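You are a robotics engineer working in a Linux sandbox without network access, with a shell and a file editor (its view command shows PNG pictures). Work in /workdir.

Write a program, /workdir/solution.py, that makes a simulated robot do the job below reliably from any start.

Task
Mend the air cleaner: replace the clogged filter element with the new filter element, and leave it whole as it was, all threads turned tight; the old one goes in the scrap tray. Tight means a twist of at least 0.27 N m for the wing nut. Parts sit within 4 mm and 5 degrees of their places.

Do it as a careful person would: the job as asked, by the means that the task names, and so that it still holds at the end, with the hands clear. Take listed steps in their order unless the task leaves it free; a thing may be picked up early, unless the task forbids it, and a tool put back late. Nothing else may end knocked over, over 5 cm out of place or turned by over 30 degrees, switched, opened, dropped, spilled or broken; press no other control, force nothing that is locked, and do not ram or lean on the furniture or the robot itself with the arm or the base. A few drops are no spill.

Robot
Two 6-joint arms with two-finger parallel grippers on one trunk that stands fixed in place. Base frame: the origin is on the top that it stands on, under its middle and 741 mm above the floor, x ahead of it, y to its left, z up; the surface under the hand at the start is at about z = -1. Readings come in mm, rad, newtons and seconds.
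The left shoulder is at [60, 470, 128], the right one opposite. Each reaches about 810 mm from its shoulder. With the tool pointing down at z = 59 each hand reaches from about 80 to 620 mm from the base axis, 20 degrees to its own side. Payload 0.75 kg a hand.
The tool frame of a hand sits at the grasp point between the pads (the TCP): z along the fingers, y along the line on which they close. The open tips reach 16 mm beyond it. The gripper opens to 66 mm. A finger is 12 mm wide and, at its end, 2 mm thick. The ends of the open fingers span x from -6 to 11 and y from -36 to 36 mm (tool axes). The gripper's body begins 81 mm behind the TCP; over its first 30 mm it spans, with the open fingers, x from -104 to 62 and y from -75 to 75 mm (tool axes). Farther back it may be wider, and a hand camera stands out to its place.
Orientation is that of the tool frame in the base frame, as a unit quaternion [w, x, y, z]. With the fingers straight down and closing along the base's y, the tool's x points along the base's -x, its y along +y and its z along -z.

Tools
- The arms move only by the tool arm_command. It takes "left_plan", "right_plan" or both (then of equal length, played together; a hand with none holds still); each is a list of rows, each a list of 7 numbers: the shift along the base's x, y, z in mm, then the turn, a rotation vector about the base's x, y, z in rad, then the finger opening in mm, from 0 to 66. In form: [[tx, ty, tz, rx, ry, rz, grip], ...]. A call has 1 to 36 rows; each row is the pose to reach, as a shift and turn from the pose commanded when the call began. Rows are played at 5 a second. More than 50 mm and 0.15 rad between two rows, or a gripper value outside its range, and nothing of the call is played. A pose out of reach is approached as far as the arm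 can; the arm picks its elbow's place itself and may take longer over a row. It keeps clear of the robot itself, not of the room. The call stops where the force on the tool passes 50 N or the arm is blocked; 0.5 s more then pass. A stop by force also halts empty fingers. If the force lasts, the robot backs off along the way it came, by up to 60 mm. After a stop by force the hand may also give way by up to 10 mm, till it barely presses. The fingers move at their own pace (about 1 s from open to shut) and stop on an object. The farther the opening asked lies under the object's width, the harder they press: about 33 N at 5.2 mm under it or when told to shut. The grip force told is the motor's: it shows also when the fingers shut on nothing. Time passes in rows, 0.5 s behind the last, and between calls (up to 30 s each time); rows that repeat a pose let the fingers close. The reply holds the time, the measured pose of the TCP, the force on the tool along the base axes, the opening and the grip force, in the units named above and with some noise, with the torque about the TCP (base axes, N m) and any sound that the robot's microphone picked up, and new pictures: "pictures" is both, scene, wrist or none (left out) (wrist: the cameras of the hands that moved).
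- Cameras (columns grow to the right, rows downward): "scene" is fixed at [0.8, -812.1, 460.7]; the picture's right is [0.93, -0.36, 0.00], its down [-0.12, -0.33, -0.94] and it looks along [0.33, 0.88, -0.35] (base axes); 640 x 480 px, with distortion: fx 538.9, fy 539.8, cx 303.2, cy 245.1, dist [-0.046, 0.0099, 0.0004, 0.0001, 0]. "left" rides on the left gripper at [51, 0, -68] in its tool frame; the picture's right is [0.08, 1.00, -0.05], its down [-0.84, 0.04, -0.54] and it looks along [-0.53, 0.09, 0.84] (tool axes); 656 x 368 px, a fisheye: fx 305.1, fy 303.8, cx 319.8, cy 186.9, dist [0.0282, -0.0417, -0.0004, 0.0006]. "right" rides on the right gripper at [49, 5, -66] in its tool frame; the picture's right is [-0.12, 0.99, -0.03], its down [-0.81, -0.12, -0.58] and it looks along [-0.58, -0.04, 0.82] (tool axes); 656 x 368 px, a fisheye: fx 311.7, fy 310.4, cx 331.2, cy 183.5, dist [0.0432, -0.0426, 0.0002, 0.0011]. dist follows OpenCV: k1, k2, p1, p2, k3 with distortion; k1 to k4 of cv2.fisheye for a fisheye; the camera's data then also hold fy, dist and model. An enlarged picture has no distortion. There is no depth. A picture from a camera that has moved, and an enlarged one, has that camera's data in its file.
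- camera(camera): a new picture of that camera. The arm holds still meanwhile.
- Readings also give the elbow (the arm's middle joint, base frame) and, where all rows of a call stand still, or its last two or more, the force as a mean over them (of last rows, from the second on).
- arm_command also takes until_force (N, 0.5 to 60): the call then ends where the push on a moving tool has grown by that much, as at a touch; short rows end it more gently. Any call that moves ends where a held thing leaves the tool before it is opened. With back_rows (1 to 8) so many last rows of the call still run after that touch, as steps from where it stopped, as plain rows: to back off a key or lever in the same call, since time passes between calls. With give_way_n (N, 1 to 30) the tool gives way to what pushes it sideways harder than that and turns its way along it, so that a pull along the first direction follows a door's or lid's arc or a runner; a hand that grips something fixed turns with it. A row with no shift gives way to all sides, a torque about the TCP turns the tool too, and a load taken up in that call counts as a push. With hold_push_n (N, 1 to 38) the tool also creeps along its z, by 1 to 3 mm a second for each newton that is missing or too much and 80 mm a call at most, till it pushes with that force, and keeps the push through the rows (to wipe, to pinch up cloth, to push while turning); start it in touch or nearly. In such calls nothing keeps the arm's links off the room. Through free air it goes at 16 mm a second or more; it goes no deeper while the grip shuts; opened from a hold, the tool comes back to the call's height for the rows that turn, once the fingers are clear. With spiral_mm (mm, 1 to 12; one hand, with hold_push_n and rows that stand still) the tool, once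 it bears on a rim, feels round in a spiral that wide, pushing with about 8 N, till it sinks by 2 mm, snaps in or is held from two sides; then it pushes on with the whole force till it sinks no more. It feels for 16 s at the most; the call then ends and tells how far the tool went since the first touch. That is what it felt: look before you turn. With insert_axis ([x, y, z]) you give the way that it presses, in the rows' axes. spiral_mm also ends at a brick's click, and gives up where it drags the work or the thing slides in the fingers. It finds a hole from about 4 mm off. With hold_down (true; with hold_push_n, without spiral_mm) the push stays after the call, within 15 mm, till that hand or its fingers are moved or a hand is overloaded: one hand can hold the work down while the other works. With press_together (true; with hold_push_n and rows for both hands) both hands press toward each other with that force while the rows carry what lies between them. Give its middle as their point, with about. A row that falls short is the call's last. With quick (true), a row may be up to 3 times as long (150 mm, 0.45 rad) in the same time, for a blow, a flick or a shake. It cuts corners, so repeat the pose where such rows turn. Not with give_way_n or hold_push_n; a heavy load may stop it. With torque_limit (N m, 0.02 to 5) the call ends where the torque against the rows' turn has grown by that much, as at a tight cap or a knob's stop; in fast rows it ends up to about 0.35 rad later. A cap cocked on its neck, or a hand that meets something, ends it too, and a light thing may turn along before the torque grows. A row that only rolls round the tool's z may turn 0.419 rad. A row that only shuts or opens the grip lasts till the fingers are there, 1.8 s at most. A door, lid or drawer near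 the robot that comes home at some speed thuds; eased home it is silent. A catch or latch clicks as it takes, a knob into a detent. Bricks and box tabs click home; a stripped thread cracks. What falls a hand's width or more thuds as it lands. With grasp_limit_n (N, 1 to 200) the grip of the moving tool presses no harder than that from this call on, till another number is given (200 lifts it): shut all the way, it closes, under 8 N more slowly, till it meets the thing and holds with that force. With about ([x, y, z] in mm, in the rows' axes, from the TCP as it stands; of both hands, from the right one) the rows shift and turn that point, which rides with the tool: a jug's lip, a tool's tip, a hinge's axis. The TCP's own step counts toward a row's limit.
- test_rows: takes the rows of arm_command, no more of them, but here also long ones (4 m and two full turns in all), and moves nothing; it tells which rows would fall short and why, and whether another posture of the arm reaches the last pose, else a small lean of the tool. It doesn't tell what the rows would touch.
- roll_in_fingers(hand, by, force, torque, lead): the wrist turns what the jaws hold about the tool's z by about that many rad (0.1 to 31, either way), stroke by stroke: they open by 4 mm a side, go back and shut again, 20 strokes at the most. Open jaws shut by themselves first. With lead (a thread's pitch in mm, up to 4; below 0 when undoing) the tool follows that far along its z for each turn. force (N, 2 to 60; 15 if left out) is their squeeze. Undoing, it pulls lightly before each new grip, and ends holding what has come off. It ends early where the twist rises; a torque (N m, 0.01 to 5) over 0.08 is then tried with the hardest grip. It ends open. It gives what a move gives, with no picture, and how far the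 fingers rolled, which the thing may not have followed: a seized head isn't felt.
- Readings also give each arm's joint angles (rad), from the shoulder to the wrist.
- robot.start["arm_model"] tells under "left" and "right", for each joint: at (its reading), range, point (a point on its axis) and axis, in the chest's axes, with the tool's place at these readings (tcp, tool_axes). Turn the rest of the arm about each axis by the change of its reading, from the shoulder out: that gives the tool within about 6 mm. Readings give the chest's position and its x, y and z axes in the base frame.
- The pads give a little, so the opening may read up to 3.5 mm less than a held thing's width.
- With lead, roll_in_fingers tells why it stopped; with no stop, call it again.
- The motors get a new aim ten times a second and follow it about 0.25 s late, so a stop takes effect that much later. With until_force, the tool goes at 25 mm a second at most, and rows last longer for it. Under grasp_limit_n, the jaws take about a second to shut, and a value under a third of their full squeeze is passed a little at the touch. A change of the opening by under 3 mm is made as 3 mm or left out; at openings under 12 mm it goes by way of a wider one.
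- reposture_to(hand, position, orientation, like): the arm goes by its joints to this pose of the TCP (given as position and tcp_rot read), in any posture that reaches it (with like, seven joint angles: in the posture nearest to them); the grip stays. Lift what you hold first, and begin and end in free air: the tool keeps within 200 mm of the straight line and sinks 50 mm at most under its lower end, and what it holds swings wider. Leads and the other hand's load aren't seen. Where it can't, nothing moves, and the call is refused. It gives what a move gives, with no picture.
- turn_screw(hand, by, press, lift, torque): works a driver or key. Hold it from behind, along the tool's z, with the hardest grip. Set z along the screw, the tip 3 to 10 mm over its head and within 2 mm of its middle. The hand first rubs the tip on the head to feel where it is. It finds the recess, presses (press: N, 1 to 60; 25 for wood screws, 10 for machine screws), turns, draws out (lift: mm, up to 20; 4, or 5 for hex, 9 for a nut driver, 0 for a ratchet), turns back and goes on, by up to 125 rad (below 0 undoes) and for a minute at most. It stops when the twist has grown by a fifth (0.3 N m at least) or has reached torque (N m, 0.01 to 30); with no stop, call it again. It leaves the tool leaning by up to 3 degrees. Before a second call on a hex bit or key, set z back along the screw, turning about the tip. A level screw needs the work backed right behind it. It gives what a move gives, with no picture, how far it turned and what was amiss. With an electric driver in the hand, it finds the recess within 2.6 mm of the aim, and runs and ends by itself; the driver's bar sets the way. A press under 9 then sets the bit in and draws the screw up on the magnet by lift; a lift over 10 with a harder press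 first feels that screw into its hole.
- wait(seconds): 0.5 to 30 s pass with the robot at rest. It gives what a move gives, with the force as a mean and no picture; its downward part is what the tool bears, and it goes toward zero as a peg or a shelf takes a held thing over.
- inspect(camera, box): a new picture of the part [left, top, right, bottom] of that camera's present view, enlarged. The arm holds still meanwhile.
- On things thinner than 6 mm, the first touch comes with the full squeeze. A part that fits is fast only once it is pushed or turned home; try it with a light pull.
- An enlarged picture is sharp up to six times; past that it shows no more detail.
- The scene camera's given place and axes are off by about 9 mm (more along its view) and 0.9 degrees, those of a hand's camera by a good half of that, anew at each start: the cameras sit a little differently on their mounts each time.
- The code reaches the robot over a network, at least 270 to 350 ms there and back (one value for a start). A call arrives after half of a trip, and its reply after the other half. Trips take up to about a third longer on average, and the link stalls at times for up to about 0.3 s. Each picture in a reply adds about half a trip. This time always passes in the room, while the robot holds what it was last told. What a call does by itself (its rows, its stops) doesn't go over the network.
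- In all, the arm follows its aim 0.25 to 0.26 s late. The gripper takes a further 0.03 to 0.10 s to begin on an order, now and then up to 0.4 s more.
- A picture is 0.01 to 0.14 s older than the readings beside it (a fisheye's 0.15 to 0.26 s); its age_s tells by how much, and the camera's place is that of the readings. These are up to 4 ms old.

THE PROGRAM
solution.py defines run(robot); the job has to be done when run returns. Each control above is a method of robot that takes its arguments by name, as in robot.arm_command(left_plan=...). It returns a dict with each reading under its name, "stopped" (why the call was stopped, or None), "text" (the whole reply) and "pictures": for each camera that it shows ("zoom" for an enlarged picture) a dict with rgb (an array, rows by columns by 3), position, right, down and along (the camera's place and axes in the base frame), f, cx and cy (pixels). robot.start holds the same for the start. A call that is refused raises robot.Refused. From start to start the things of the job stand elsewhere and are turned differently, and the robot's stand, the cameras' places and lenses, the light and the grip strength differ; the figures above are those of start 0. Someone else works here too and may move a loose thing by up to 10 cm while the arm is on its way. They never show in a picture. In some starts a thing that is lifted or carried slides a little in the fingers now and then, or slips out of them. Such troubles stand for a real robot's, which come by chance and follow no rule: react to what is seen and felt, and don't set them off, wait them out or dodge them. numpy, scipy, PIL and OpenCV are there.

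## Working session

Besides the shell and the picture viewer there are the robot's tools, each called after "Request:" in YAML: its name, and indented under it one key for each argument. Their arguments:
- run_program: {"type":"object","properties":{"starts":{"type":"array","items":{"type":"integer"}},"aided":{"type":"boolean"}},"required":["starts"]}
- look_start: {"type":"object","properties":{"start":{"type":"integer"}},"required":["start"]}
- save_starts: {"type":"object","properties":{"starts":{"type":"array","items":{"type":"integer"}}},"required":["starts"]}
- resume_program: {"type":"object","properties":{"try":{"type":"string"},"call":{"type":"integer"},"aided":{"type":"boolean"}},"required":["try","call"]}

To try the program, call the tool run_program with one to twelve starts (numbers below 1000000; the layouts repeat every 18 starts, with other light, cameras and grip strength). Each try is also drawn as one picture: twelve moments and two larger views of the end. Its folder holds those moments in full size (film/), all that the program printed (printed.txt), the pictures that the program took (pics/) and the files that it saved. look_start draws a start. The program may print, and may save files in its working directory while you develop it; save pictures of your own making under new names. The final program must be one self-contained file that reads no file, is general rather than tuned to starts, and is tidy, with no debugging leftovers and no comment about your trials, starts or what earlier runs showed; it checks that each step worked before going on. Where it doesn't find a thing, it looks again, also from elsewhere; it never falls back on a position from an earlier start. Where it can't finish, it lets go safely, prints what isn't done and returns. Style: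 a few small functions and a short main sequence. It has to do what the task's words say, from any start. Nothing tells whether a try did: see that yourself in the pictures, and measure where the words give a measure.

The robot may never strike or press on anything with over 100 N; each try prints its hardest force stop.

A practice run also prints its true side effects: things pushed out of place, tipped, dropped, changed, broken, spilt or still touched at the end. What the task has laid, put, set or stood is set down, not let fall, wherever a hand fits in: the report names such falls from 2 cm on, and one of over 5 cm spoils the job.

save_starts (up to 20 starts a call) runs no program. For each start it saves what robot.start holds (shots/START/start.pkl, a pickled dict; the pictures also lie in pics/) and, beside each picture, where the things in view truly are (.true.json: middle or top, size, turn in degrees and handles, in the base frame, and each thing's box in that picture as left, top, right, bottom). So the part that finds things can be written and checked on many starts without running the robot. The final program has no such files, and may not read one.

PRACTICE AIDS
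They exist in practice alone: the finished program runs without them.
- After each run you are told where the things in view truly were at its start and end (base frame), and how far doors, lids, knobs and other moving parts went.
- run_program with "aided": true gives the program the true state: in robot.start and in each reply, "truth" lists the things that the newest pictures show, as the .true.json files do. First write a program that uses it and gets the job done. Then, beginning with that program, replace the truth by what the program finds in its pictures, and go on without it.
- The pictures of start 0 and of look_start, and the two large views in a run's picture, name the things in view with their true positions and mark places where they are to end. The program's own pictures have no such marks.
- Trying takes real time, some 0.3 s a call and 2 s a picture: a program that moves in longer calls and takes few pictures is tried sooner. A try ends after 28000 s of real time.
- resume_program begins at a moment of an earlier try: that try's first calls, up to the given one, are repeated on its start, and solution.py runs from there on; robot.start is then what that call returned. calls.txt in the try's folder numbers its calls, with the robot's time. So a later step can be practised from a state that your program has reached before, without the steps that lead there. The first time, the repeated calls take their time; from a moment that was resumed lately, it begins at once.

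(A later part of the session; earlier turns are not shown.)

Request:
run_program:
  starts: [7,5,16,13]
  aided: true

```text
start 7: the program crashed; ended at 34 s after 17 calls; force stops 0; side effects: none; picture: runs/007_start7/film.png
truly, at the start (base frame, mm): new filter element middle [373.0, -368.0, 22.0], turned -1.0 degrees; air cleaner lid middle [384.0, -88.0, 135.0], turned -91.0 degrees; sealing washer middle [384.0, -88.0, 154.0], turned -91.0 degrees; wing nut middle [384.0, -88.0, 170.0], turned 16.0 degrees; clogged filter element middle [384.0, -88.0, 105.0], turned -91.0 degrees; scrap top [372.0, 229.0, 4.0], turned -97.0 degrees; scrap tray middle [372.0, 229.0, 15.0], turned -97.0 degrees
truly, at the end (base frame, mm): new filter element middle [373.0, -368.0, 22.0], turned -1.0 degrees; air cleaner lid middle [384.0, -88.0, 135.0], turned -91.0 degrees; sealing washer middle [384.0, -88.0, 154.0], turned -91.0 degrees; wing nut middle [384.0, -88.0, 170.0], turned 16.0 degrees; clogged filter element middle [384.0, -88.0, 105.0], turned -91.0 degrees; scrap top [372.0, 229.0, 4.0], turned -97.0 degrees; scrap tray middle [372.0, 229.0, 15.0], turned -97.0 degrees
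#1 c4 t5 rough [ 372 -134  135]
#2 c7 t12 sight left 0.07 [ 376.87 -127.75  136.48]
#3 c9 t17 sight left 0.07 [ 363.95 -133.67  128.15]
#4 c11 t20 sight left 0.07 [ 369.21 -139.09  126.35]
#5 c13 t25 sight left 0.18 [ 371.32 -132.83  126.21]
#6 c15 t30 sight left 0.04 [ 367.97 -132.72  134.02]
#7 c17 t34 sight left 0.16 [ 374.08 -123.9   140.72]
Traceback (most recent call last):
  File "solution.py", line 662, in run
    calibrate(cell); truth('lid','nut')
    ~~~~~~~~~^^^^^^
  File "solution.py", line 577, in calibrate
    data.append((arm, sight_cleaner(cell, arm), sight_fingers(arm)))
                      ~~~~~~~~~~~~~^^^^^^^^^^^
  File "solution.py", line 553, in sight_cleaner
    raise Trouble("the air cleaner could not be measured")
<run_path>.Trouble: the air cleaner could not be measured

start 5: the program ran to its end; ended at 106 s after 57 calls; force stops 0; side effects: none; picture: runs/007_start5/film.png
truly, at the start (base frame, mm): new filter element middle [361.0, -309.0, 15.0], turned -83.0 degrees; air cleaner lid middle [399.0, 26.0, 120.0], turned -94.0 degrees; sealing washer middle [399.0, 26.0, 138.0], turned -94.0 degrees; wing nut middle [399.0, 26.0, 153.0], turned -112.0 degrees; clogged filter element middle [399.0, 26.0, 92.0], turned -94.0 degrees; scrap top [387.0, 379.0, -2.0], turned -90.0 degrees; scrap tray middle [387.0, 379.0, 11.0], turned -90.0 degrees; air cleaner leaflet middle [641.0, -74.0, 125.0], turned -84.0 degrees
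truly, at the end (base frame, mm): new filter element middle [361.0, -309.0, 15.0], turned -83.0 degrees; air cleaner lid middle [399.0, 26.0, 120.0], turned -94.0 degrees; sealing washer middle [399.0, 26.0, 138.0], turned -94.0 degrees; wing nut middle [399.0, 26.0, 153.0], turned -112.0 degrees; clogged filter element middle [399.0, 26.0, 92.0], turned -94.0 degrees; scrap top [387.0, 379.0, -2.0], turned -90.0 degrees; air cleaner leaflet middle [641.0, -74.0, 125.0], turned -84.0 degrees; scrap tray middle [387.0, 379.0, 11.0], turned -90.0 degrees
#1 c8 t13 rough [402  10 135]
#2 c11 t22 sight right 0.85 [401.92  27.93 133.66]
#3 c13 t27 sight right 0.97 [400.89  24.56 131.97]
#4 c15 t30 sight right 0.95 [401.78  24.17 131.44]
#5 c17 t35 sight right 0.91 [399.24  29.11 132.45]
#6 c19 t40 sight right 0.89 [395.37  25.17 130.34]
#7 c21 t44 sight right 0.93 [395.54  27.61 128.34]
#8 c25 t48 fingers right 0.99
#9 c28 t58 sight left 0.83 [401.12  21.37 143.33]
#10 c30 t63 sight left 0.91 [396.22  21.04 139.23]
#11 c32 t66 sight left 0.93 [400.69  22.15 139.41]
#12 c34 t70 sight left 0.87 [399.64  18.2  140.26]
#13 c36 t75 sight left 0.91 [395.95  20.4  138.79]
#14 c38 t80 sight left 0.93 [401.43  19.8  141.7 ]
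#15 c42 t84 fingers left 0.93
#16 c42 t84 cal right [ 0.78 -0.42  0.47 -1.15 -0.43 -1.85] [3.96 0.36 1.07] [ 0.41 -0.23 -0.06]
#17 c42 t84 cal left [ 0.24 -0.25  0.25  0.08  1.46 -1.51] [2.66 0.73 5.91] [ 0.34 -0.01 -0.07]
#18 c42 t84 cleaner [396.82  27.37 132.98] size 140.49 rms 0.57
   truth air cleaner lid [399.0, 26.0, 120.0] yaw -94.0 tilt 0 [106.0, 133.0]
   truth wing nut [399.0, 26.0, 153.0] yaw -112.0 tilt 0 [143.0, 164.0]
CHECKPOINT cal call 42
#19 c43 t88 servo [ 1.13  1.22  0.98 -0.04 -0.1   0.52] [-0.93  0.58  0.81 -0.    1.53  0.03]
#20 c44 t89 servo [ 0.36 -1.47 -0.94 -0.19 -0.31 -0.24] [-0.92  0.58  0.81 -0.    1.54  0.02]
#21 c45 t90 servo [-1.15  0.33 -0.57  0.31  0.21 -0.1 ] [-0.92  0.58  0.81 -0.    1.52  0.03]
#22 c46 t92 servo [-0.65 -0.17  0.52  0.14  0.18  0.15] [-0.92  0.57  0.82 -0.    1.52  0.03]
#23 c47 t92 nut
#24 c48 t94 servo [ 0.68  0.38  1.64 -0.42 -0.15 -0.14] [-0.93  0.61  0.8   0.    1.53  0.52]
#25 c49 t95 servo [ 0.68  0.48 -1.78  0.28  0.3  -0.14] [-0.93  0.6   0.82  0.    1.51  0.52]
#26 c50 t96 servo [ 0.69  0.38  1.45 -0.2  -0.18  0.45] [-0.93  0.61  0.81 -0.    1.52  0.53]
#27 c51 t98 servo [-0.61  0.59 -1.68  0.35  0.24  0.2 ] [-0.92  0.6   0.81 -0.    1.52  0.53]
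#28 c52 t98 nut
#29 c53 t102 servo [ 0.5  -1.53  4.11 -0.72 -0.35 -0.5 ] [-0.92  0.61  0.82  0.    1.52  2.02]
#30 c54 t103 servo [-1.41  0.49 -4.94  0.64  0.63  0.19] [-0.92  0.6   0.81 -0.    1.51  2.03]
#31 c55 t104 servo [ 0.69 -0.22  4.22 -0.49 -0.43 -0.36] [-0.93  0.61  0.81 -0.    1.52  2.02]
#32 c56 t106 servo [ 0.08  1.69 -3.28  0.59  0.06  0.23] [-0.92  0.61  0.8  -0.01  1.52  2.03]
#33 c57 t106 nut
real 66.31602168083191

start 16: the program ran to its end; ended at 97 s after 53 calls; force stops 0; side effects: none; picture: runs/007_start16/film.png
truly, at the start (base frame, mm): new filter element middle [215.0, -268.0, 19.0], turned -7.0 degrees; air cleaner lid middle [313.0, -126.0, 131.0], turned -101.0 degrees; sealing washer middle [313.0, -126.0, 150.0], turned -101.0 degrees; wing nut middle [313.0, -126.0, 166.0], turned -101.0 degrees; clogged filter element middle [313.0, -126.0, 102.0], turned -101.0 degrees; scrap top [359.0, 216.0, 1.0], turned -113.0 degrees; air cleaner leaflet middle [537.0, -349.0, 123.0], turned -113.0 degrees; scrap tray middle [359.0, 216.0, 13.0], turned -113.0 degrees
truly, at the end (base frame, mm): new filter element middle [215.0, -268.0, 19.0], turned -7.0 degrees; air cleaner lid middle [313.0, -126.0, 131.0], turned -101.0 degrees; sealing washer middle [313.0, -126.0, 150.0], turned -101.0 degrees; wing nut middle [313.0, -126.0, 166.0], turned -101.0 degrees; clogged filter element middle [313.0, -126.0, 102.0], turned -101.0 degrees; scrap top [359.0, 216.0, 1.0], turned -113.0 degrees; air cleaner leaflet middle [537.0, -349.0, 123.0], turned -113.0 degrees; scrap tray middle [359.0, 216.0, 13.0], turned -113.0 degrees
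#1 c4 t5 rough [ 318 -152  135]
#2 c7 t12 sight left 0.18 [ 318.31 -150.01  140.86]
#3 c9 t17 sight left 0.81 [ 304.89 -124.62  163.13]
#4 c11 t21 sight left 0.86 [ 304.88 -124.89  164.45]
#5 c13 t25 sight left 0.89 [ 301.33 -114.95  157.31]
#6 c15 t30 sight left 0.95 [ 314.26 -113.22  159.67]
#7 c17 t34 sight left 0.86 [ 308.94 -108.63  159.51]
#8 c21 t38 fingers left 0.97
#9 c24 t48 sight right 0.93 [ 319.23 -140.38  154.59]
#10 c26 t53 sight right 0.95 [ 320.92 -134.11  150.58]
#11 c28 t56 sight right 0.95 [ 317.66 -128.7   153.76]
#12 c30 t61 sight right 0.89 [ 324.26 -137.94  154.4 ]
#13 c32 t66 sight right 0.87 [ 330.99 -130.16  153.65]
#14 c34 t70 sight right 0.91 [ 330.97 -136.7   165.47]
#15 c38 t74 fingers right 1.0
#16 c38 t74 cal left [-0.02 -0.26  0.36  1.08 -0.1   1.57] [-1.14  6.29  7.74] [-0.01 -0.56 -0.02]
#17 c38 t74 cal right [-1.81 -0.75  0.19  5.17 -0.25  3.23] [-3.34  2.19  2.82] [-0.06 -0.37  0.03]
#18 c38 t74 cleaner [ 314.85 -123.2   149.36] size 148.16 rms 1.11
   truth air cleaner lid [313.0, -126.0, 131.0] yaw -101.0 tilt 0 [117.0, 146.0]
   truth wing nut [313.0, -126.0, 166.0] yaw -101.0 tilt 0 [155.0, 177.0]
CHECKPOINT cal call 38
#19 c39 t78 servo [-1.71 -1.93  2.67  0.07 -0.27 -0.22] [ 0.97  0.27  1.24 -0.09  1.64 -0.06]
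#20 c40 t79 servo [-1.4   1.44 -0.53 -0.15  0.14  0.04] [ 0.96  0.26  1.26 -0.09  1.64 -0.06]
#21 c41 t80 servo [ 1.81 -0.34  0.77  0.09 -0.04  0.04] [ 0.97  0.26  1.26 -0.09  1.64 -0.05]
#22 c42 t82 servo [-0.54 -0.82  1.05  0.08 -0.03  0.03] [ 0.97  0.26  1.25 -0.09  1.64 -0.06]
#23 c43 t82 nut
#24 c44 t84 servo [ 0.26  0.22 -1.34 -0.45 -0.08 -0.04] [ 0.97  0.25  1.31 -0.08  1.59  0.44]
#25 c45 t85 servo [-1.64  0.78  1.67  0.32  0.19  0.45] [ 0.97  0.26  1.31 -0.1   1.59  0.45]
#26 c46 t87 servo [ 0.59  0.46 -2.53 -0.12  0.09  0.16] [ 0.97  0.25  1.3  -0.09  1.6   0.45]
#27 c47 t88 servo [-0.07 -1.33  1.05 -0.13  0.09 -0.13] [ 0.97  0.26  1.31 -0.09  1.59  0.44]
#28 c48 t88 nut
#29 c49 t92 servo [-0.14  0.71 -2.55 -0.51 -0.09 -0.36] [ 0.96  0.25  1.31 -0.08  1.59  1.93]
#30 c50 t94 servo [-0.24 -0.14  1.5   0.24 -0.01 -0.08] [ 0.97  0.26  1.31 -0.09  1.59  1.94]
#31 c51 t95 servo [ 0.28  0.36  1.21  0.35 -0.08  0.32] [ 0.97  0.26  1.31 -0.09  1.6   1.95]
#32 c52 t96 servo [ 0.36 -0.45 -0.88 -0.18 -0.03 -0.19] [ 0.97  0.26  1.3  -0.09  1.59  1.94]
#33 c53 t96 nut
real 61.72224831581116

start 13: the program ran to its end; ended at 94 s after 53 calls; force stops 0; side effects: none; picture: runs/007_start13/film.png
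truly, at the start (base frame, mm): new filter element middle [291.0, 294.0, 13.0], turned -26.0 degrees; air cleaner lid middle [271.0, -44.0, 123.0], turned -101.0 degrees; sealing washer middle [271.0, -44.0, 142.0], turned -101.0 degrees; wing nut middle [271.0, -44.0, 158.0], turned -101.0 degrees; clogged filter element middle [271.0, -44.0, 94.0], turned -101.0 degrees; scrap top [155.0, -241.0, -6.0], turned -94.0 degrees; scrap tray middle [155.0, -241.0, 6.0], turned -94.0 degrees; air cleaner leaflet middle [500.0, -346.0, 129.0], turned -100.0 degrees
truly, at the end (base frame, mm): new filter element middle [291.0, 294.0, 13.0], turned -26.0 degrees; air cleaner lid middle [271.0, -44.0, 123.0], turned -101.0 degrees; sealing washer middle [271.0, -44.0, 142.0], turned -101.0 degrees; wing nut middle [271.0, -44.0, 158.0], turned -101.0 degrees; clogged filter element middle [271.0, -44.0, 94.0], turned -101.0 degrees; scrap top [155.0, -241.0, -6.0], turned -94.0 degrees; scrap tray middle [155.0, -241.0, 6.0], turned -94.0 degrees; air cleaner leaflet middle [500.0, -346.0, 129.0], turned -100.0 degrees
#1 c4 t4 rough [264 -50 135]
#2 c7 t10 sight left 0.81 [261.93 -33.56 141.1 ]
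#3 c9 t15 sight left 0.9 [268.77 -45.54 147.46]
#4 c11 t18 sight left 0.95 [266.56 -44.89 144.7 ]
#5 c13 t23 sight left 0.93 [268.74 -31.24 141.26]
#6 c15 t28 sight left 0.92 [281.25 -36.24 143.68]
#7 c17 t32 sight left 0.9 [275.61 -25.38 138.72]
#8 c21 t37 fingers left 0.94
#9 c24 t47 sight right 0.94 [273.83 -52.92 138.66]
#10 c26 t51 sight right 0.98 [272.41 -52.52 137.63]
#11 c28 t54 sight right 0.95 [273.42 -50.6  138.01]
#12 c30 t59 sight right 0.94 [274.98 -49.77 137.36]
#13 c32 t64 sight right 0.83 [273.96 -48.22 137.87]
#14 c34 t68 sight right 0.95 [275.24 -49.38 141.47]
#15 c38 t72 fingers right 0.99
#16 c38 t72 cal left [ 0.47 -0.61 -0.1  -1.01 -0.76  0.02] [-4.57  3.34  5.84] [-0.1  -0.44 -0.04]
#17 c38 t72 cal right [-0.6  -0.5  -0.05  1.17 -0.83  4.76] [ 2.44  1.46 -3.64] [-0.02 -0.07  0.11]
#18 c38 t72 cleaner [275.13 -45.09 139.53] size 147.02 rms 0.77
   truth air cleaner lid [271.0, -44.0, 123.0] yaw -101.0 tilt 0 [109.0, 137.0]
   truth wing nut [271.0, -44.0, 158.0] yaw -101.0 tilt 0 [147.0, 168.0]
CHECKPOINT cal call 38
#19 c39 t76 servo [ 0.29 -0.22  0.73  0.19 -0.22 -0.06] [ 1.11  0.44  1.01 -0.02  1.72 -0.08]
#20 c40 t77 servo [-0.91  0.19  0.41 -0.13 -0.16  0.35] [ 1.11  0.44  1.01 -0.02  1.71 -0.08]
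#21 c41 t78 servo [-0.79  0.91 -2.28 -0.35  0.38  0.04] [ 1.11  0.43  1.02 -0.02  1.71 -0.08]
#22 c42 t80 servo [ 0.2   0.28  0.42  0.03 -0.19 -0.22] [ 1.11  0.44  1.02 -0.02  1.72 -0.09]
#23 c43 t80 nut
#24 c44 t82 servo [-0.04 -0.93 -1.18  0.01  0.08 -0.13] [ 1.11  0.43  1.06 -0.02  1.67  0.42]
#25 c45 t83 servo [ 0.35 -0.56  1.32  0.05 -0.04  0.13] [ 1.11  0.43  1.08 -0.02  1.66  0.42]
#26 c46 t84 servo [ 0.07  0.85 -1.19 -0.17 -0.11  0.13] [ 1.11  0.43  1.08 -0.02  1.66  0.42]
#27 c47 t86 servo [-0.14  0.84  0.74  0.19 -0.1  -0.12] [ 1.11  0.43  1.08 -0.02  1.66  0.41]
#28 c48 t86 nut
#29 c49 t90 servo [-0.36 -1.85  1.5  -0.2   0.27 -0.39] [ 1.11  0.43  1.08 -0.02  1.65  1.91]
#30 c50 t91 servo [ 1.27  0.25 -0.65  0.34 -0.22  0.11] [ 1.11  0.43  1.07 -0.02  1.67  1.92]
#31 c51 t92 servo [-0.35 -0.55 -0.5  -0.23 -0.09  0.22] [ 1.11  0.43  1.07 -0.02  1.66  1.92]
#32 c52 t93 servo [ 0.16  0.94  1.15  0.17 -0.02 -0.03] [ 1.11  0.43  1.08 -0.02  1.66  1.92]
#33 c53 t93 nut
real 61.70508050918579
```

```bash
cd /workdir; grep -hv "servo\|sight" runs/007*/printed.txt | cut -c1-200; grep -h sight runs/007*/printed.txt | awk '{printf "%s ", $6}'; ls runs/007_start7 runs/007_start7/dbg | head -20
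```

```text
#1 c4 t4 rough [264 -50 135]
#8 c21 t37 fingers left 0.94
#15 c38 t72 fingers right 0.99
#16 c38 t72 cal left [ 0.47 -0.61 -0.1  -1.01 -0.76  0.02] [-4.57  3.34  5.84] [-0.1  -0.44 -0.04]
#17 c38 t72 cal right [-0.6  -0.5  -0.05  1.17 -0.83  4.76] [ 2.44  1.46 -3.64] [-0.02 -0.07  0.11]
#18 c38 t72 cleaner [275.13 -45.09 139.53] size 147.02 rms 0.77
   truth air cleaner lid [271.0, -44.0, 123.0] yaw -101.0 tilt 0 [109.0, 137.0]
   truth wing nut [271.0, -44.0, 158.0] yaw -101.0 tilt 0 [147.0, 168.0]
CHECKPOINT cal call 38
#23 c43 t80 nut
#28 c48 t86 nut
#33 c53 t93 nut
real 61.70508050918579
#1 c4 t5 rough [ 318 -152  135]
#8 c21 t38 fingers left 0.97
#15 c38 t74 fingers right 1.0
#16 c38 t74 cal left [-0.02 -0.26  0.36  1.08 -0.1   1.57] [-1.14  6.29  7.74] [-0.01 -0.56 -0.02]
#17 c38 t74 cal right [-1.81 -0.75  0.19  5.17 -0.25  3.23] [-3.34  2.19  2.82] [-0.06 -0.37  0.03]
#18 c38 t74 cleaner [ 314.85 -123.2   149.36] size 148.16 rms 1.11
   truth air cleaner lid [313.0, -126.0, 131.0] yaw -101.0 tilt 0 [117.0, 146.0]
   truth wing nut [313.0, -126.0, 166.0] yaw -101.0 tilt 0 [155.0, 177.0]
CHECKPOINT cal call 38
#23 c43 t82 nut
#28 c48 t88 nut
#33 c53 t96 nut
real 61.72224831581116
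#1 c8 t13 rough [402  10 135]
#8 c25 t48 fingers right 0.99
#15 c42 t84 fingers left 0.93
#16 c42 t84 cal right [ 0.78 -0.42  0.47 -1.15 -0.43 -1.85] [3.96 0.36 1.07] [ 0.41 -0.23 -0.06]
#17 c42 t84 cal left [ 0.24 -0.25  0.25  0.08  1.46 -1.51] [2.66 0.73 5.91] [ 0.34 -0.01 -0.07]
#18 c42 t84 cleaner [396.82  27.37 132.98] size 140.49 rms 0.57
   truth air cleaner lid [399.0, 26.0, 120.0] yaw -94.0 tilt 0 [106.0, 133.0]
   truth wing nut [399.0, 26.0, 153.0] yaw -112.0 tilt 0 [143.0, 164.0]
CHECKPOINT cal call 42
#23 c47 t92 nut
#28 c52 t98 nut
#33 c57 t106 nut
real 66.31602168083191
#1 c4 t5 rough [ 372 -134  135]
Traceback (most recent call last):
  File "solution.py", line 662, in run
    calibrate(cell); truth('lid','nut')
    ~~~~~~~~~^^^^^^
  File "solution.py", line 577, in calibrate
    raise Trouble("the air cleaner could not be measured")
<run_path>.Trouble: the air cleaner could not be measured
0.81 0.9 0.95 0.93 0.92 0.9 0.94 0.98 0.95 0.94 0.83 0.95 0.18 0.81 0.86 0.89 0.95 0.86 0.93 0.95 0.95 0.89 0.87 0.91 0.85 0.97 0.95 0.91 0.89 0.93 0.83 0.91 0.93 0.87 0.91 0.93 0.07 0.07 0.07 0.18 0.04 0.16  sight_cleaner runs/007_start7:
calls.txt
dbg
film
film.png
pics
printed.txt
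solution.py

runs/007_start7/dbg:
001_rough.pkl
002_sight.jpg
002_sight.pkl
003_sight.jpg
003_sight.pkl
004_sight.jpg
004_sight.pkl
005_sight.jpg
005_sight.pkl
006_sight.jpg
```

```bash
cd /workdir && cat build.sh && wc -l src/*.py && cat src/a_base.py src/b_see.py
```

```text
cd /workdir; cat src/[a-y]_*.py > lib.py; cat src/[a-z]_*.py > solution.py; python3 -c "import solution"
   94 src/a_base.py
  162 src/b_see.py
  172 src/c_kin.py
   64 src/d_find.py
  104 src/e_cell.py
   61 src/y_debug.py
   13 src/z_main.py
  670 total
"""Replace the filter element of the air cleaner.

Lengths are in mm and angles in rad. The parts' shapes are given in design units; the
factor from those to mm is measured at each start, together with the arms' own errors.
"""
import cv2
import numpy as np
from scipy.ndimage import gaussian_filter1d, map_coordinates
from scipy.optimize import least_squares
from scipy.spatial.transform import Rotation

UP = np.array([0.0, 0.0, 1.0])
DOWN = np.diag([-1.0, 1.0, -1.0])


class Trouble(Exception):
    """A step did not work."""


# ---------------------------------------------------------------- geometry

def turn(vector):
    return cv2.Rodrigues(np.asarray(vector, float))[0]


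def turn_of(matrix):
    return Rotation.from_matrix(matrix).as_rotvec()


def rot_y(angle):
    c, s = np.cos(angle), np.sin(angle)
    return np.array([[c, 0, s], [0, 1, 0], [-s, 0, c]])


def rot_z(angle):
    c, s = np.cos(angle), np.sin(angle)
    return np.array([[c, -s, 0], [s, c, 0], [0, 0, 1]])


def length(vector):
    return np.linalg.norm(vector, axis=-1)


def unit(vector):
    return vector / (length(vector)[..., None] + 1e-12)


def flat_distance(a, b):
    return length(np.asarray(a)[..., :2] - np.asarray(b)[..., :2])


def bearing(vector):
    return np.arctan2(vector[1], vector[0])


def wrap(angle, period=2 * np.pi):
    return (angle + period / 2) % period - period / 2


class Pose:
    """A rigid placement: place p and axes R."""

    def __init__(self, p=(0, 0, 0), R=np.eye(3)):
        self.p, self.R = np.array(p, float), np.array(R, float)

    def __matmul__(self, other):
        return Pose(self.p + self.R @ other.p, self.R @ other.R)

    def __call__(self, points):
        return self.p + np.asarray(points, float) @ self.R.T

    def inverse(self):
        return Pose(-self.R.T @ self.p, self.R.T)

    def shifted(self, shift):
        return Pose(self.p + shift, self.R)

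    def raised(self, height):
        return self.shifted(UP * height)

    def nudged(self, step):
        return Pose(self.p + step[:3], turn(step[3:]) @ self.R)

    def step_to(self, other):
        return np.r_[other.p - self.p, turn_of(other.R @ self.R.T)]

    @property
    def tilt(self):
        return np.arccos(np.clip(self.R[2, 2], -1, 1))

    @property
    def yaw(self):
        return bearing(self.R[:, 0])


# ---------------------------------------------------------------- pictures

class View:
    """A picture together with the pose of the camera that took it."""

    def __init__(self, picture, pose=None):
        self.rgb = picture["rgb"]
        self.focal = np.array([picture["f"], picture.get("fy", picture["f"])])
        self.middle = np.array([picture["cx"], picture["cy"]])
        self.model, self.dist = picture.get("model"), picture.get("dist")
        self.pose = pose or told_pose(picture)
        self.size = np.array(self.rgb.shape[1::-1])
        self.features = {}

    def project(self, points):
        local = (np.asarray(points, float) - self.pose.p) @ self.pose.R
        side = length(local[..., :2]) + 1e-9
        if self.model == "fisheye":
            t = np.minimum(np.arctan2(side, local[..., 2]), 1.4)
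            out = t * (1 + sum(k * t ** (2 * i + 2) for i, k in enumerate(self.dist)))
        else:
            out = side / np.maximum(local[..., 2], 0.1 * side)
            if self.model == "radial":
                square = np.minimum(out, 1.0) ** 2
                out = out * (1 + self.dist[0] * square + self.dist[1] * square ** 2)
        return local[..., :2] * (out / side)[..., None] * self.focal + self.middle

    def shows(self, pixels, margin=3):
        inside = ((pixels >= margin) & (pixels < self.size - 1 - margin)).all(-1)
        if self.model == "fisheye":
            inside &= length(pixels - self.middle) < 1.05 * self.focal[0]
        return inside

    def feature(self, name):
        """A map that is high on things of the named look."""
        if name not in self.features:
            r, g, b = cv2.split(cv2.GaussianBlur(self.rgb.astype(np.float32), (0, 0), 0.8))
            self.features[name] = FEATURES[name](r, g, b)
        return self.features[name]

    def sample(self, name, pixels):
        return sample(self.feature(name), pixels)


FEATURES = {
    "r": lambda r, g, b: r,
    "g": lambda r, g, b: g,
    "b": lambda r, g, b: b,
    "blue": lambda r, g, b: (b - r) / (b + r + 30),
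    "red": lambda r, g, b: (r - np.maximum(g, b)) / (r + np.maximum(g, b) + 30),
    "dark": lambda r, g, b: -0.5 * np.log(r + g + b + 30),
}


def told_pose(picture):
    axes = np.array([picture["right"], picture["down"], picture["along"]]).T
    return Pose(picture["position"], Rotation.from_matrix(axes).as_matrix())


def sample(image, pixels):
    return map_coordinates(image, [pixels[..., 1], pixels[..., 0]], order=1, mode="nearest")


class Outline:
    """Points on a thing's edges, with the way along each edge and the way out of the thing."""

    def __init__(self, points, along, out, feature, hull=False):
        self.points, self.along, self.out = points, along, out
        self.feature, self.hull = feature, hull

    def seen(self, view, pose):
        """The points that can show, their pixels and their outward normals in the picture."""
        pixels = view.project(pose(self.points))
        tangent = view.project(pose(self.points + 0.01 * self.along)) - pixels
        normal = unit(tangent[:, ::-1] * [1, -1])
        keep = view.shows(pixels)
        if self.hull:
            out = pixels - pixels.mean(0)
            corners = cv2.convexHull(pixels.astype(np.float32), returnPoints=False)[:, 0]
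            keep &= np.isin(np.arange(len(pixels)), corners)
        else:
            out = view.project(pose(self.points + 0.01 * self.out)) - pixels
        normal *= np.where((normal * out).sum(1) < 0, -1, 1)[:, None]
        return self.points[keep], pixels[keep], normal[keep]


def circles(profile, feature, scale=1.0, hull=True, count=96):
    """Outline of coaxial circles given as (radius, height); a negative radius is a bore."""
    angle = np.linspace(0, 2 * np.pi, count, endpoint=False)
    radial = np.c_[np.cos(angle), np.sin(angle), 0 * angle]
    points = np.vstack([radial * abs(r) + UP * z for r, z in profile]) * scale
    out = np.vstack([radial * np.sign(r) for r, _ in profile])
    return Outline(points, np.cross(UP, out), out, feature, hull)


def lines(segments, feature, scale=1.0, spacing=0.8):
    """Outline of straight edges given as (start, end, way out)."""
    points, along, out = [], [], []
    for start, end, way in segments:
        start, end = np.array(start, float), np.array(end, float)
        count = max(2, int(length(end - start) / spacing))
        for share in np.linspace(0, 1, count + 2)[1:-1]:
            points.append(start + (end - start) * share)
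            along.append(unit(end - start))
            out.append(way)
    return Outline(np.array(points) * scale, np.array(along), np.array(out, float), feature)


def find_edges(view, feature, pixels, normals, reach):
    """Along each normal, the offset of the edge where the feature falls, and whether there is one.

    Colour is blurrier than brightness, so a near search goes by the plain contrast.
    """
    offsets = np.arange(-reach - 3, reach + 3.01, 0.5)
    spots = pixels[:, None] + normals[:, None] * offsets[:, None]

    def fall_of(name):
        return -2 * gaussian_filter1d(view.sample(name, spots), 1.2, axis=1, order=1)

    fall = fall_of(feature or "g")
    found = fall.max(1) > 0.012
    if reach <= 4 or feature is None:
        fall = length(np.stack([fall_of(name) for name in ("r", "g", "b")], -1))
        found = (found | (feature is None)) & (fall.max(1) > 2.5)
    best = np.clip((fall * (1 - 0.5 * (offsets / offsets[-1]) ** 2)).argmax(1), 1, len(offsets) - 2)
    before, peak, after = (fall[np.arange(len(best)), best + i] for i in (-1, 0, 1))
    fine = np.clip((before - after) / (2 * np.minimum(before - 2 * peak + after, -1e-9)), -1, 1)
    offset = offsets[best] + 0.5 * fine
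    return offset, found & (abs(offset) < reach)


class Fit:
    """A pose found in pictures, the share of the outline that matched, and its information."""

    def __init__(self, pose, match, information):
        self.pose, self.match, self.information = pose, match, information


def fit_outlines(views, outlines, guess, spread, reaches=(24, 16, 10, 6, 4, 3, 2)):
    """Move the guess till the outlines lie on edges; spread tells how far it may be off."""
    pose, prior = guess, np.diag(1 / np.asarray(spread, float) ** 2)
    for reach in reaches:
        slopes, misses, found = [], [], []
        for view in views:
            for outline in outlines:
                points, pixels, normals = outline.seen(view, pose)
                offset, there = find_edges(view, outline.feature, pixels, normals, reach)
                moved = [view.project(pose.nudged(1e-4 * e)(points)) - pixels for e in np.eye(6)]
                slopes.append(1e4 * (np.array(moved) * normals).sum(2).T)
                misses.append(offset)
                found.append(there)
        slopes, misses, found = np.vstack(slopes), np.hstack(misses), np.hstack(found)
        step, back = np.zeros(6), pose.step_to(guess)
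        for width in reach * np.array([1, 0.5, 0.3, 0.2, 0.15, 0.15]):
            weight = found / (1 + ((misses - slopes @ step) / (2 * width)) ** 2) ** 2 / (5 * width) ** 2
            information = slopes.T @ (slopes * weight[:, None])
            step = np.linalg.solve(information + prior, slopes.T @ (weight * misses) + prior @ back)
        pose = pose.nudged(step)
    matched = found & (abs(misses - slopes @ step) < 1.2)
    return Fit(pose, matched.sum() / max(len(matched), 30), information)
```

```bash
cd /workdir && cat src/c_kin.py src/d_find.py
```

```text
# ---------------------------------------------------------------- arms

UPPER_ARM, FOREARM, HAND, ELBOW_SET = 305.85, 300.0, 199.8, 0.196
TIP_X, TIP_Z = 4.0, 16.0  # middle of the finger tips in the tool frame


def forward(shoulder, q):
    """Pose of the tool for six joint angles."""
    base = rot_z(q[0])
    forearm = base @ rot_y(q[1] + q[2])
    tool = forearm @ rot_z(q[3]) @ rot_y(q[4]) @ rot_z(q[5])
    elbow = shoulder + UPPER_ARM * (base @ rot_y(q[1] + ELBOW_SET))[:, 2]
    return Pose(elbow + FOREARM * forearm[:, 2] + HAND * tool[:, 2], tool)


def inverse(shoulder, pose):
    """Joint angles, elbow up, for a pose of the tool; out of reach, the arm is stretched."""
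    wrist = pose.p - HAND * pose.R[:, 2] - shoulder
    cosine = (wrist @ wrist - UPPER_ARM ** 2 - FOREARM ** 2) / (2 * UPPER_ARM * FOREARM)
    bend = np.arccos(np.clip(cosine, -1, 1))
    upper = np.arctan2(length(wrist[:2]), wrist[2])
    upper -= np.arctan2(FOREARM * np.sin(bend), UPPER_ARM + FOREARM * np.cos(bend))
    m = (rot_z(bearing(wrist)) @ rot_y(upper + bend)).T @ pose.R
    return np.array([bearing(wrist), upper - ELBOW_SET, bend + ELBOW_SET, np.arctan2(m[1, 2], m[0, 2]),
                     np.arccos(np.clip(m[2, 2], -1, 1)), np.arctan2(m[2, 1], -m[2, 0])])


def slack(q):
    """Middle and half width of the band in which each joint rests off its command."""
    reach = UPPER_ARM * np.sin(q[1] + ELBOW_SET) + FOREARM * np.sin(q[1] + q[2])
    reach += 50 * np.sin(q[1] + q[2] + q[4])
    return (np.array([0, 0.063 * (reach - 92), 6.5, 0, 0, 0]) / 1000,
            np.array([2.5, 4.5 + 0.031 * reach, 7.5, 2.8, 4, 3]) / 1000)


def finger_edges(opening, rise=22):
    """The fingers' edges that the hand's camera sees, in the tool frame."""
    edges = []
    for side in (1, -1):
        near = np.array([TIP_X + 5, side * opening / 2, TIP_Z])
        far, outer = near - [10, 0, 0], near + [0, side * 1.5, 0]
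        edges += [(outer + rise * np.array([0.17, 0.5 * side, -1]), outer, (1, 0, 0)),
                  (near, far, (0, -side, 0)),
                  (far, far + rise * np.array([-0.38, 0.1 * side, -1]), (0, -side, 0))]
    return edges


class Arm:
    """One arm with its hand and camera; poses are true ones, as far as it is calibrated."""

    def __init__(self, robot, name):
        self.robot, self.name = robot, name
        self.side = 1 if name == "left" else -1
        self.shoulder = np.add(robot.start["arm_model"][name]["point"][1], robot.start["chest position"])
        self.offsets, self.mount_error = np.zeros(6), np.zeros(6)
        self.read(robot.start)
        self.lag = np.zeros(6)
        self.grip = self.opening
        self.lens = robot.start["pictures"][name]
        self.told_mount = forward(self.shoulder, self.q).inverse() @ told_pose(self.lens)

    def read(self, reply):
        w, *xyz = reply[self.name + "_tcp_rot"]
        told = Pose(reply[self.name + "_position"], Rotation.from_quat([*xyz, w]).as_matrix())
        self.q = inverse(self.shoulder, told)
        self.opening = reply[self.name + "_opening"]
        self.twist = np.dot(reply[self.name + "_moment"], told.R[:, 2])
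        self.reply = reply

    @property
    def pose(self):
        return forward(self.shoulder, self.q + self.offsets)

    @property
    def mount(self):
        return self.told_mount.nudged(self.mount_error)

    def joints(self, pose):
        return inverse(self.shoulder, pose) - self.offsets

    def reaches(self, pose, bend=0.5):
        q = self.joints(pose)
        return (bend < q[2] - ELBOW_SET < 2.5 and q[1] < 1.15 and abs(q[3]) < 1.4
                and 0.3 < q[4] < 2.13 and abs(q[5]) < 2.9)

    def command(self, targets, grip=None, contact=False, **options):
        """Pass through joint targets, leading each joint by the slack that it takes up."""
        self.grip = self.grip if grip is None else float(np.clip(grip, 0, 66))
        start, before, lag, rows = forward(self.shoulder, self.q - self.lag), self.q, self.lag, []
        for target in targets:
            middle, half = slack(target)
            moving = abs(target - before) > 4e-4
            led = np.where(moving, middle - np.sign(target - before) * half, lag)
            if abs(led - lag).max() > 0.012:
                rows.append(before - led)
            rows.append(target - led)
            before, lag = np.where(moving, target, before), led
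        plan = [[*start.step_to(forward(self.shoulder, row)), self.grip] for row in rows]
        was = self.q
        self.read(self.robot.arm_command(**{self.name + "_plan": plan}, **options))
        self.lag = self.q - rows[-1]
        if self.reply["stopped"] or "out of reach" in self.reply["text"]:
            self.lag = middle
        elif not contact:
            self.lag = np.where(abs(self.q - was) > 0.004, lag, np.clip(self.lag, middle - half, middle + half))

    def path(self, pose, step):
        """Joint targets on an even sweep about the shoulder from here to the pose."""
        first, last, here = self.q, self.joints(pose), self.pose
        change = abs(last - first)
        swing = abs((last - first) @ [1, 0, 0, 0, 0, -1]) + change[3] + abs((last - first) @ [0, 1, 1, 0, 1, 0])
        count = int(max(1.2 * length(pose.p - here.p) / step, swing / 0.125, change[0] / 0.1)) + 1
        ends = [(bearing(p), length(p[:2]), p[2]) for p in (here.p - self.shoulder, pose.p - self.shoulder)]
        targets = []
        for q, (angle, reach, z) in zip(np.linspace(first, last, count + 1), np.linspace(*ends, count + 1)):
            axes = forward(self.shoulder, q + self.offsets).R
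            targets.append(self.joints(Pose(self.shoulder + rot_z(angle) @ [reach, 0, z], axes)))
        return targets[1:]

    def move(self, pose, grip=None, step=30, **options):
        targets = self.path(pose, step)
        for first in range(0, len(targets), 30):
            self.command(targets[first:first + 30], grip, **options)
            if self.reply["stopped"]:
                return False
        return True

    def settle(self, pose, within=0.6, grip=None, step=30, tries=6):
        """Move, then correct till the tool rests at the pose."""
        for _ in range(tries):
            self.move(pose, grip, step)
            miss = self.pose.step_to(pose)
            if length(miss * [1, 1, 0.5, 40, 40, 20]) < within:
                break

    def set_grip(self, grip, **options):
        self.grip = float(np.clip(grip, 0, 66))
        self.read(self.robot.arm_command(**{self.name + "_plan": [[0] * 6 + [self.grip]]}, **options))

    def view_of(self, picture):
        told_tool = told_pose(picture) @ self.told_mount.inverse()
        tool = forward(self.shoulder, inverse(self.shoulder, told_tool) + self.offsets)
        view = View(picture, tool @ self.mount)
        view.tool, view.opening = tool, self.opening
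        return view

    def look(self):
        return self.view_of(self.robot.camera(camera=self.name)["pictures"][self.name])

    def zoom(self, point, radius):
        """An enlarged view of the ball of that radius about the point."""
        whole = View(self.lens, self.pose @ self.mount)
        half = whole.focal[0] * np.arcsin(min(0.75, radius / length(point - whole.pose.p)))
        half = max(half, 56)
        middle = np.clip(whole.project(point), [half, 20], whole.size - [half, 20])
        span = np.array([half, min(half, middle[1], whole.size[1] - middle[1])])
        box = [int(v) for v in np.r_[middle - span, middle + span]]
        return self.view_of(self.robot.inspect(camera=self.name, box=box)["pictures"]["zoom"])

    def aimed(self, point, back, lean=0.0, roll=0.0, sway=0.0):
        """The tool's pose that far back from a point, leaning away from the shoulder."""
        axes = rot_z(bearing(point - self.shoulder)) @ turn([sway, -lean, 0]) @ DOWN @ rot_z(roll)
        return Pose(point - back * axes[:, 2], axes)

    def least_lean(self, point, back, bend=0.6):
        """The smallest lean at which the tool reaches that far back from the point."""
        for lean in np.arange(0, 1.0, 0.01):
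            if self.reaches(self.aimed(point, back, lean), bend):
                return lean
        raise Trouble("a place is out of reach")


# ---------------------------------------------------------------- the parts

# Circles as (radius, height) in design units. The lid and the cleaner have their origin
# at the top of the lid's boss, the other parts at their foot.
LID = [(61, -24), (59.1, -15.2)]
PAN = [(57, -57), (62.05, -45.3)]
WASHER = [(12, 0.6), (12, 7.9)]
TABLE_DROP = 119.7
USUAL_SCALE = 1.17


def rings(radii, height, count=16):
    return circles([(r, height) for r in radii], None, count=count).points


def unhidden(view):
    """Map of a hand camera's picture that is 0 where the fingers hide the room."""
    clear = np.ones(view.rgb.shape[:2], np.float32)
    for side in (1, -1):
        y = view.opening / 2
        corners = [(x, side * (y + out), z) for x, out, z in (
            (11, -1, 17), (11, 4, 17), (-3, -1, 17), (-30, 4, -55), (-30, 45, -55), (19, 36, -28), (24, 48, -50))]
        cv2.fillConvexPoly(clear, cv2.convexHull(view.project(view.tool(corners)).astype(np.int32)), 0)
    return clear


def evidence(views, feature, level, points):
    """For each point, from 1 where the views show the feature to -1 where they don't; 0 if unseen."""
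    votes, seen = 0, 0
    for view in views:
        pixels = view.project(points)
        known = view.shows(pixels) * sample(unhidden(view), pixels)
        votes += known * np.clip((view.sample(feature, pixels) - level) / 0.04, -1, 1)
        seen += known
    return votes / np.maximum(seen, 1)


def grid(low, high, step, z):
    xy = np.mgrid[low[0]:high[0]:step, low[1]:high[1]:step].reshape(2, -1).T
    return np.c_[xy, np.full(len(xy), z)]


def best_place(views, places, *tests):
    """The place that does best in all tests of (feature, level, points, sign), and its score."""
    scores = np.array([sign * evidence(views, feature, level, places[:, None] + points).mean(1)
                       for feature, level, points, sign in tests])
    best = (scores.mean(0) + scores.min(0)).argmax()
    return places[best], scores[:, best].min()


def fit_fingers(views):
    """The true pose of the tool as the fingers show it in views from one place."""
    shifts = np.mgrid[-14:15:1.5, -14:15:1.5, -16:17:2].reshape(3, -1).T @ views[0].tool.R.T
    score, outlines = 0, [lines(finger_edges(view.opening), "dark") for view in views]
    for view, outline in zip(views, outlines):
        points, _, normals = (part[::2] for part in outline.seen(view, view.tool))
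        pixels = view.project(view.tool(points) + shifts[:, None])
        dark = cv2.GaussianBlur(view.feature("dark"), (0, 0), 3)
        contrast = sample(dark, pixels - 5 * normals) - sample(dark, pixels + 5 * normals)
        score += np.clip(contrast, -0.15, 0.15).mean(1)
    guess = views[0].tool.shifted(shifts[score.argmax()])
    return fit_outlines(views[:1], outlines[:1], guess, [2, 2, 2, 0.006, 0.006, 0.006], (10, 8, 6, 4, 3, 2))
```

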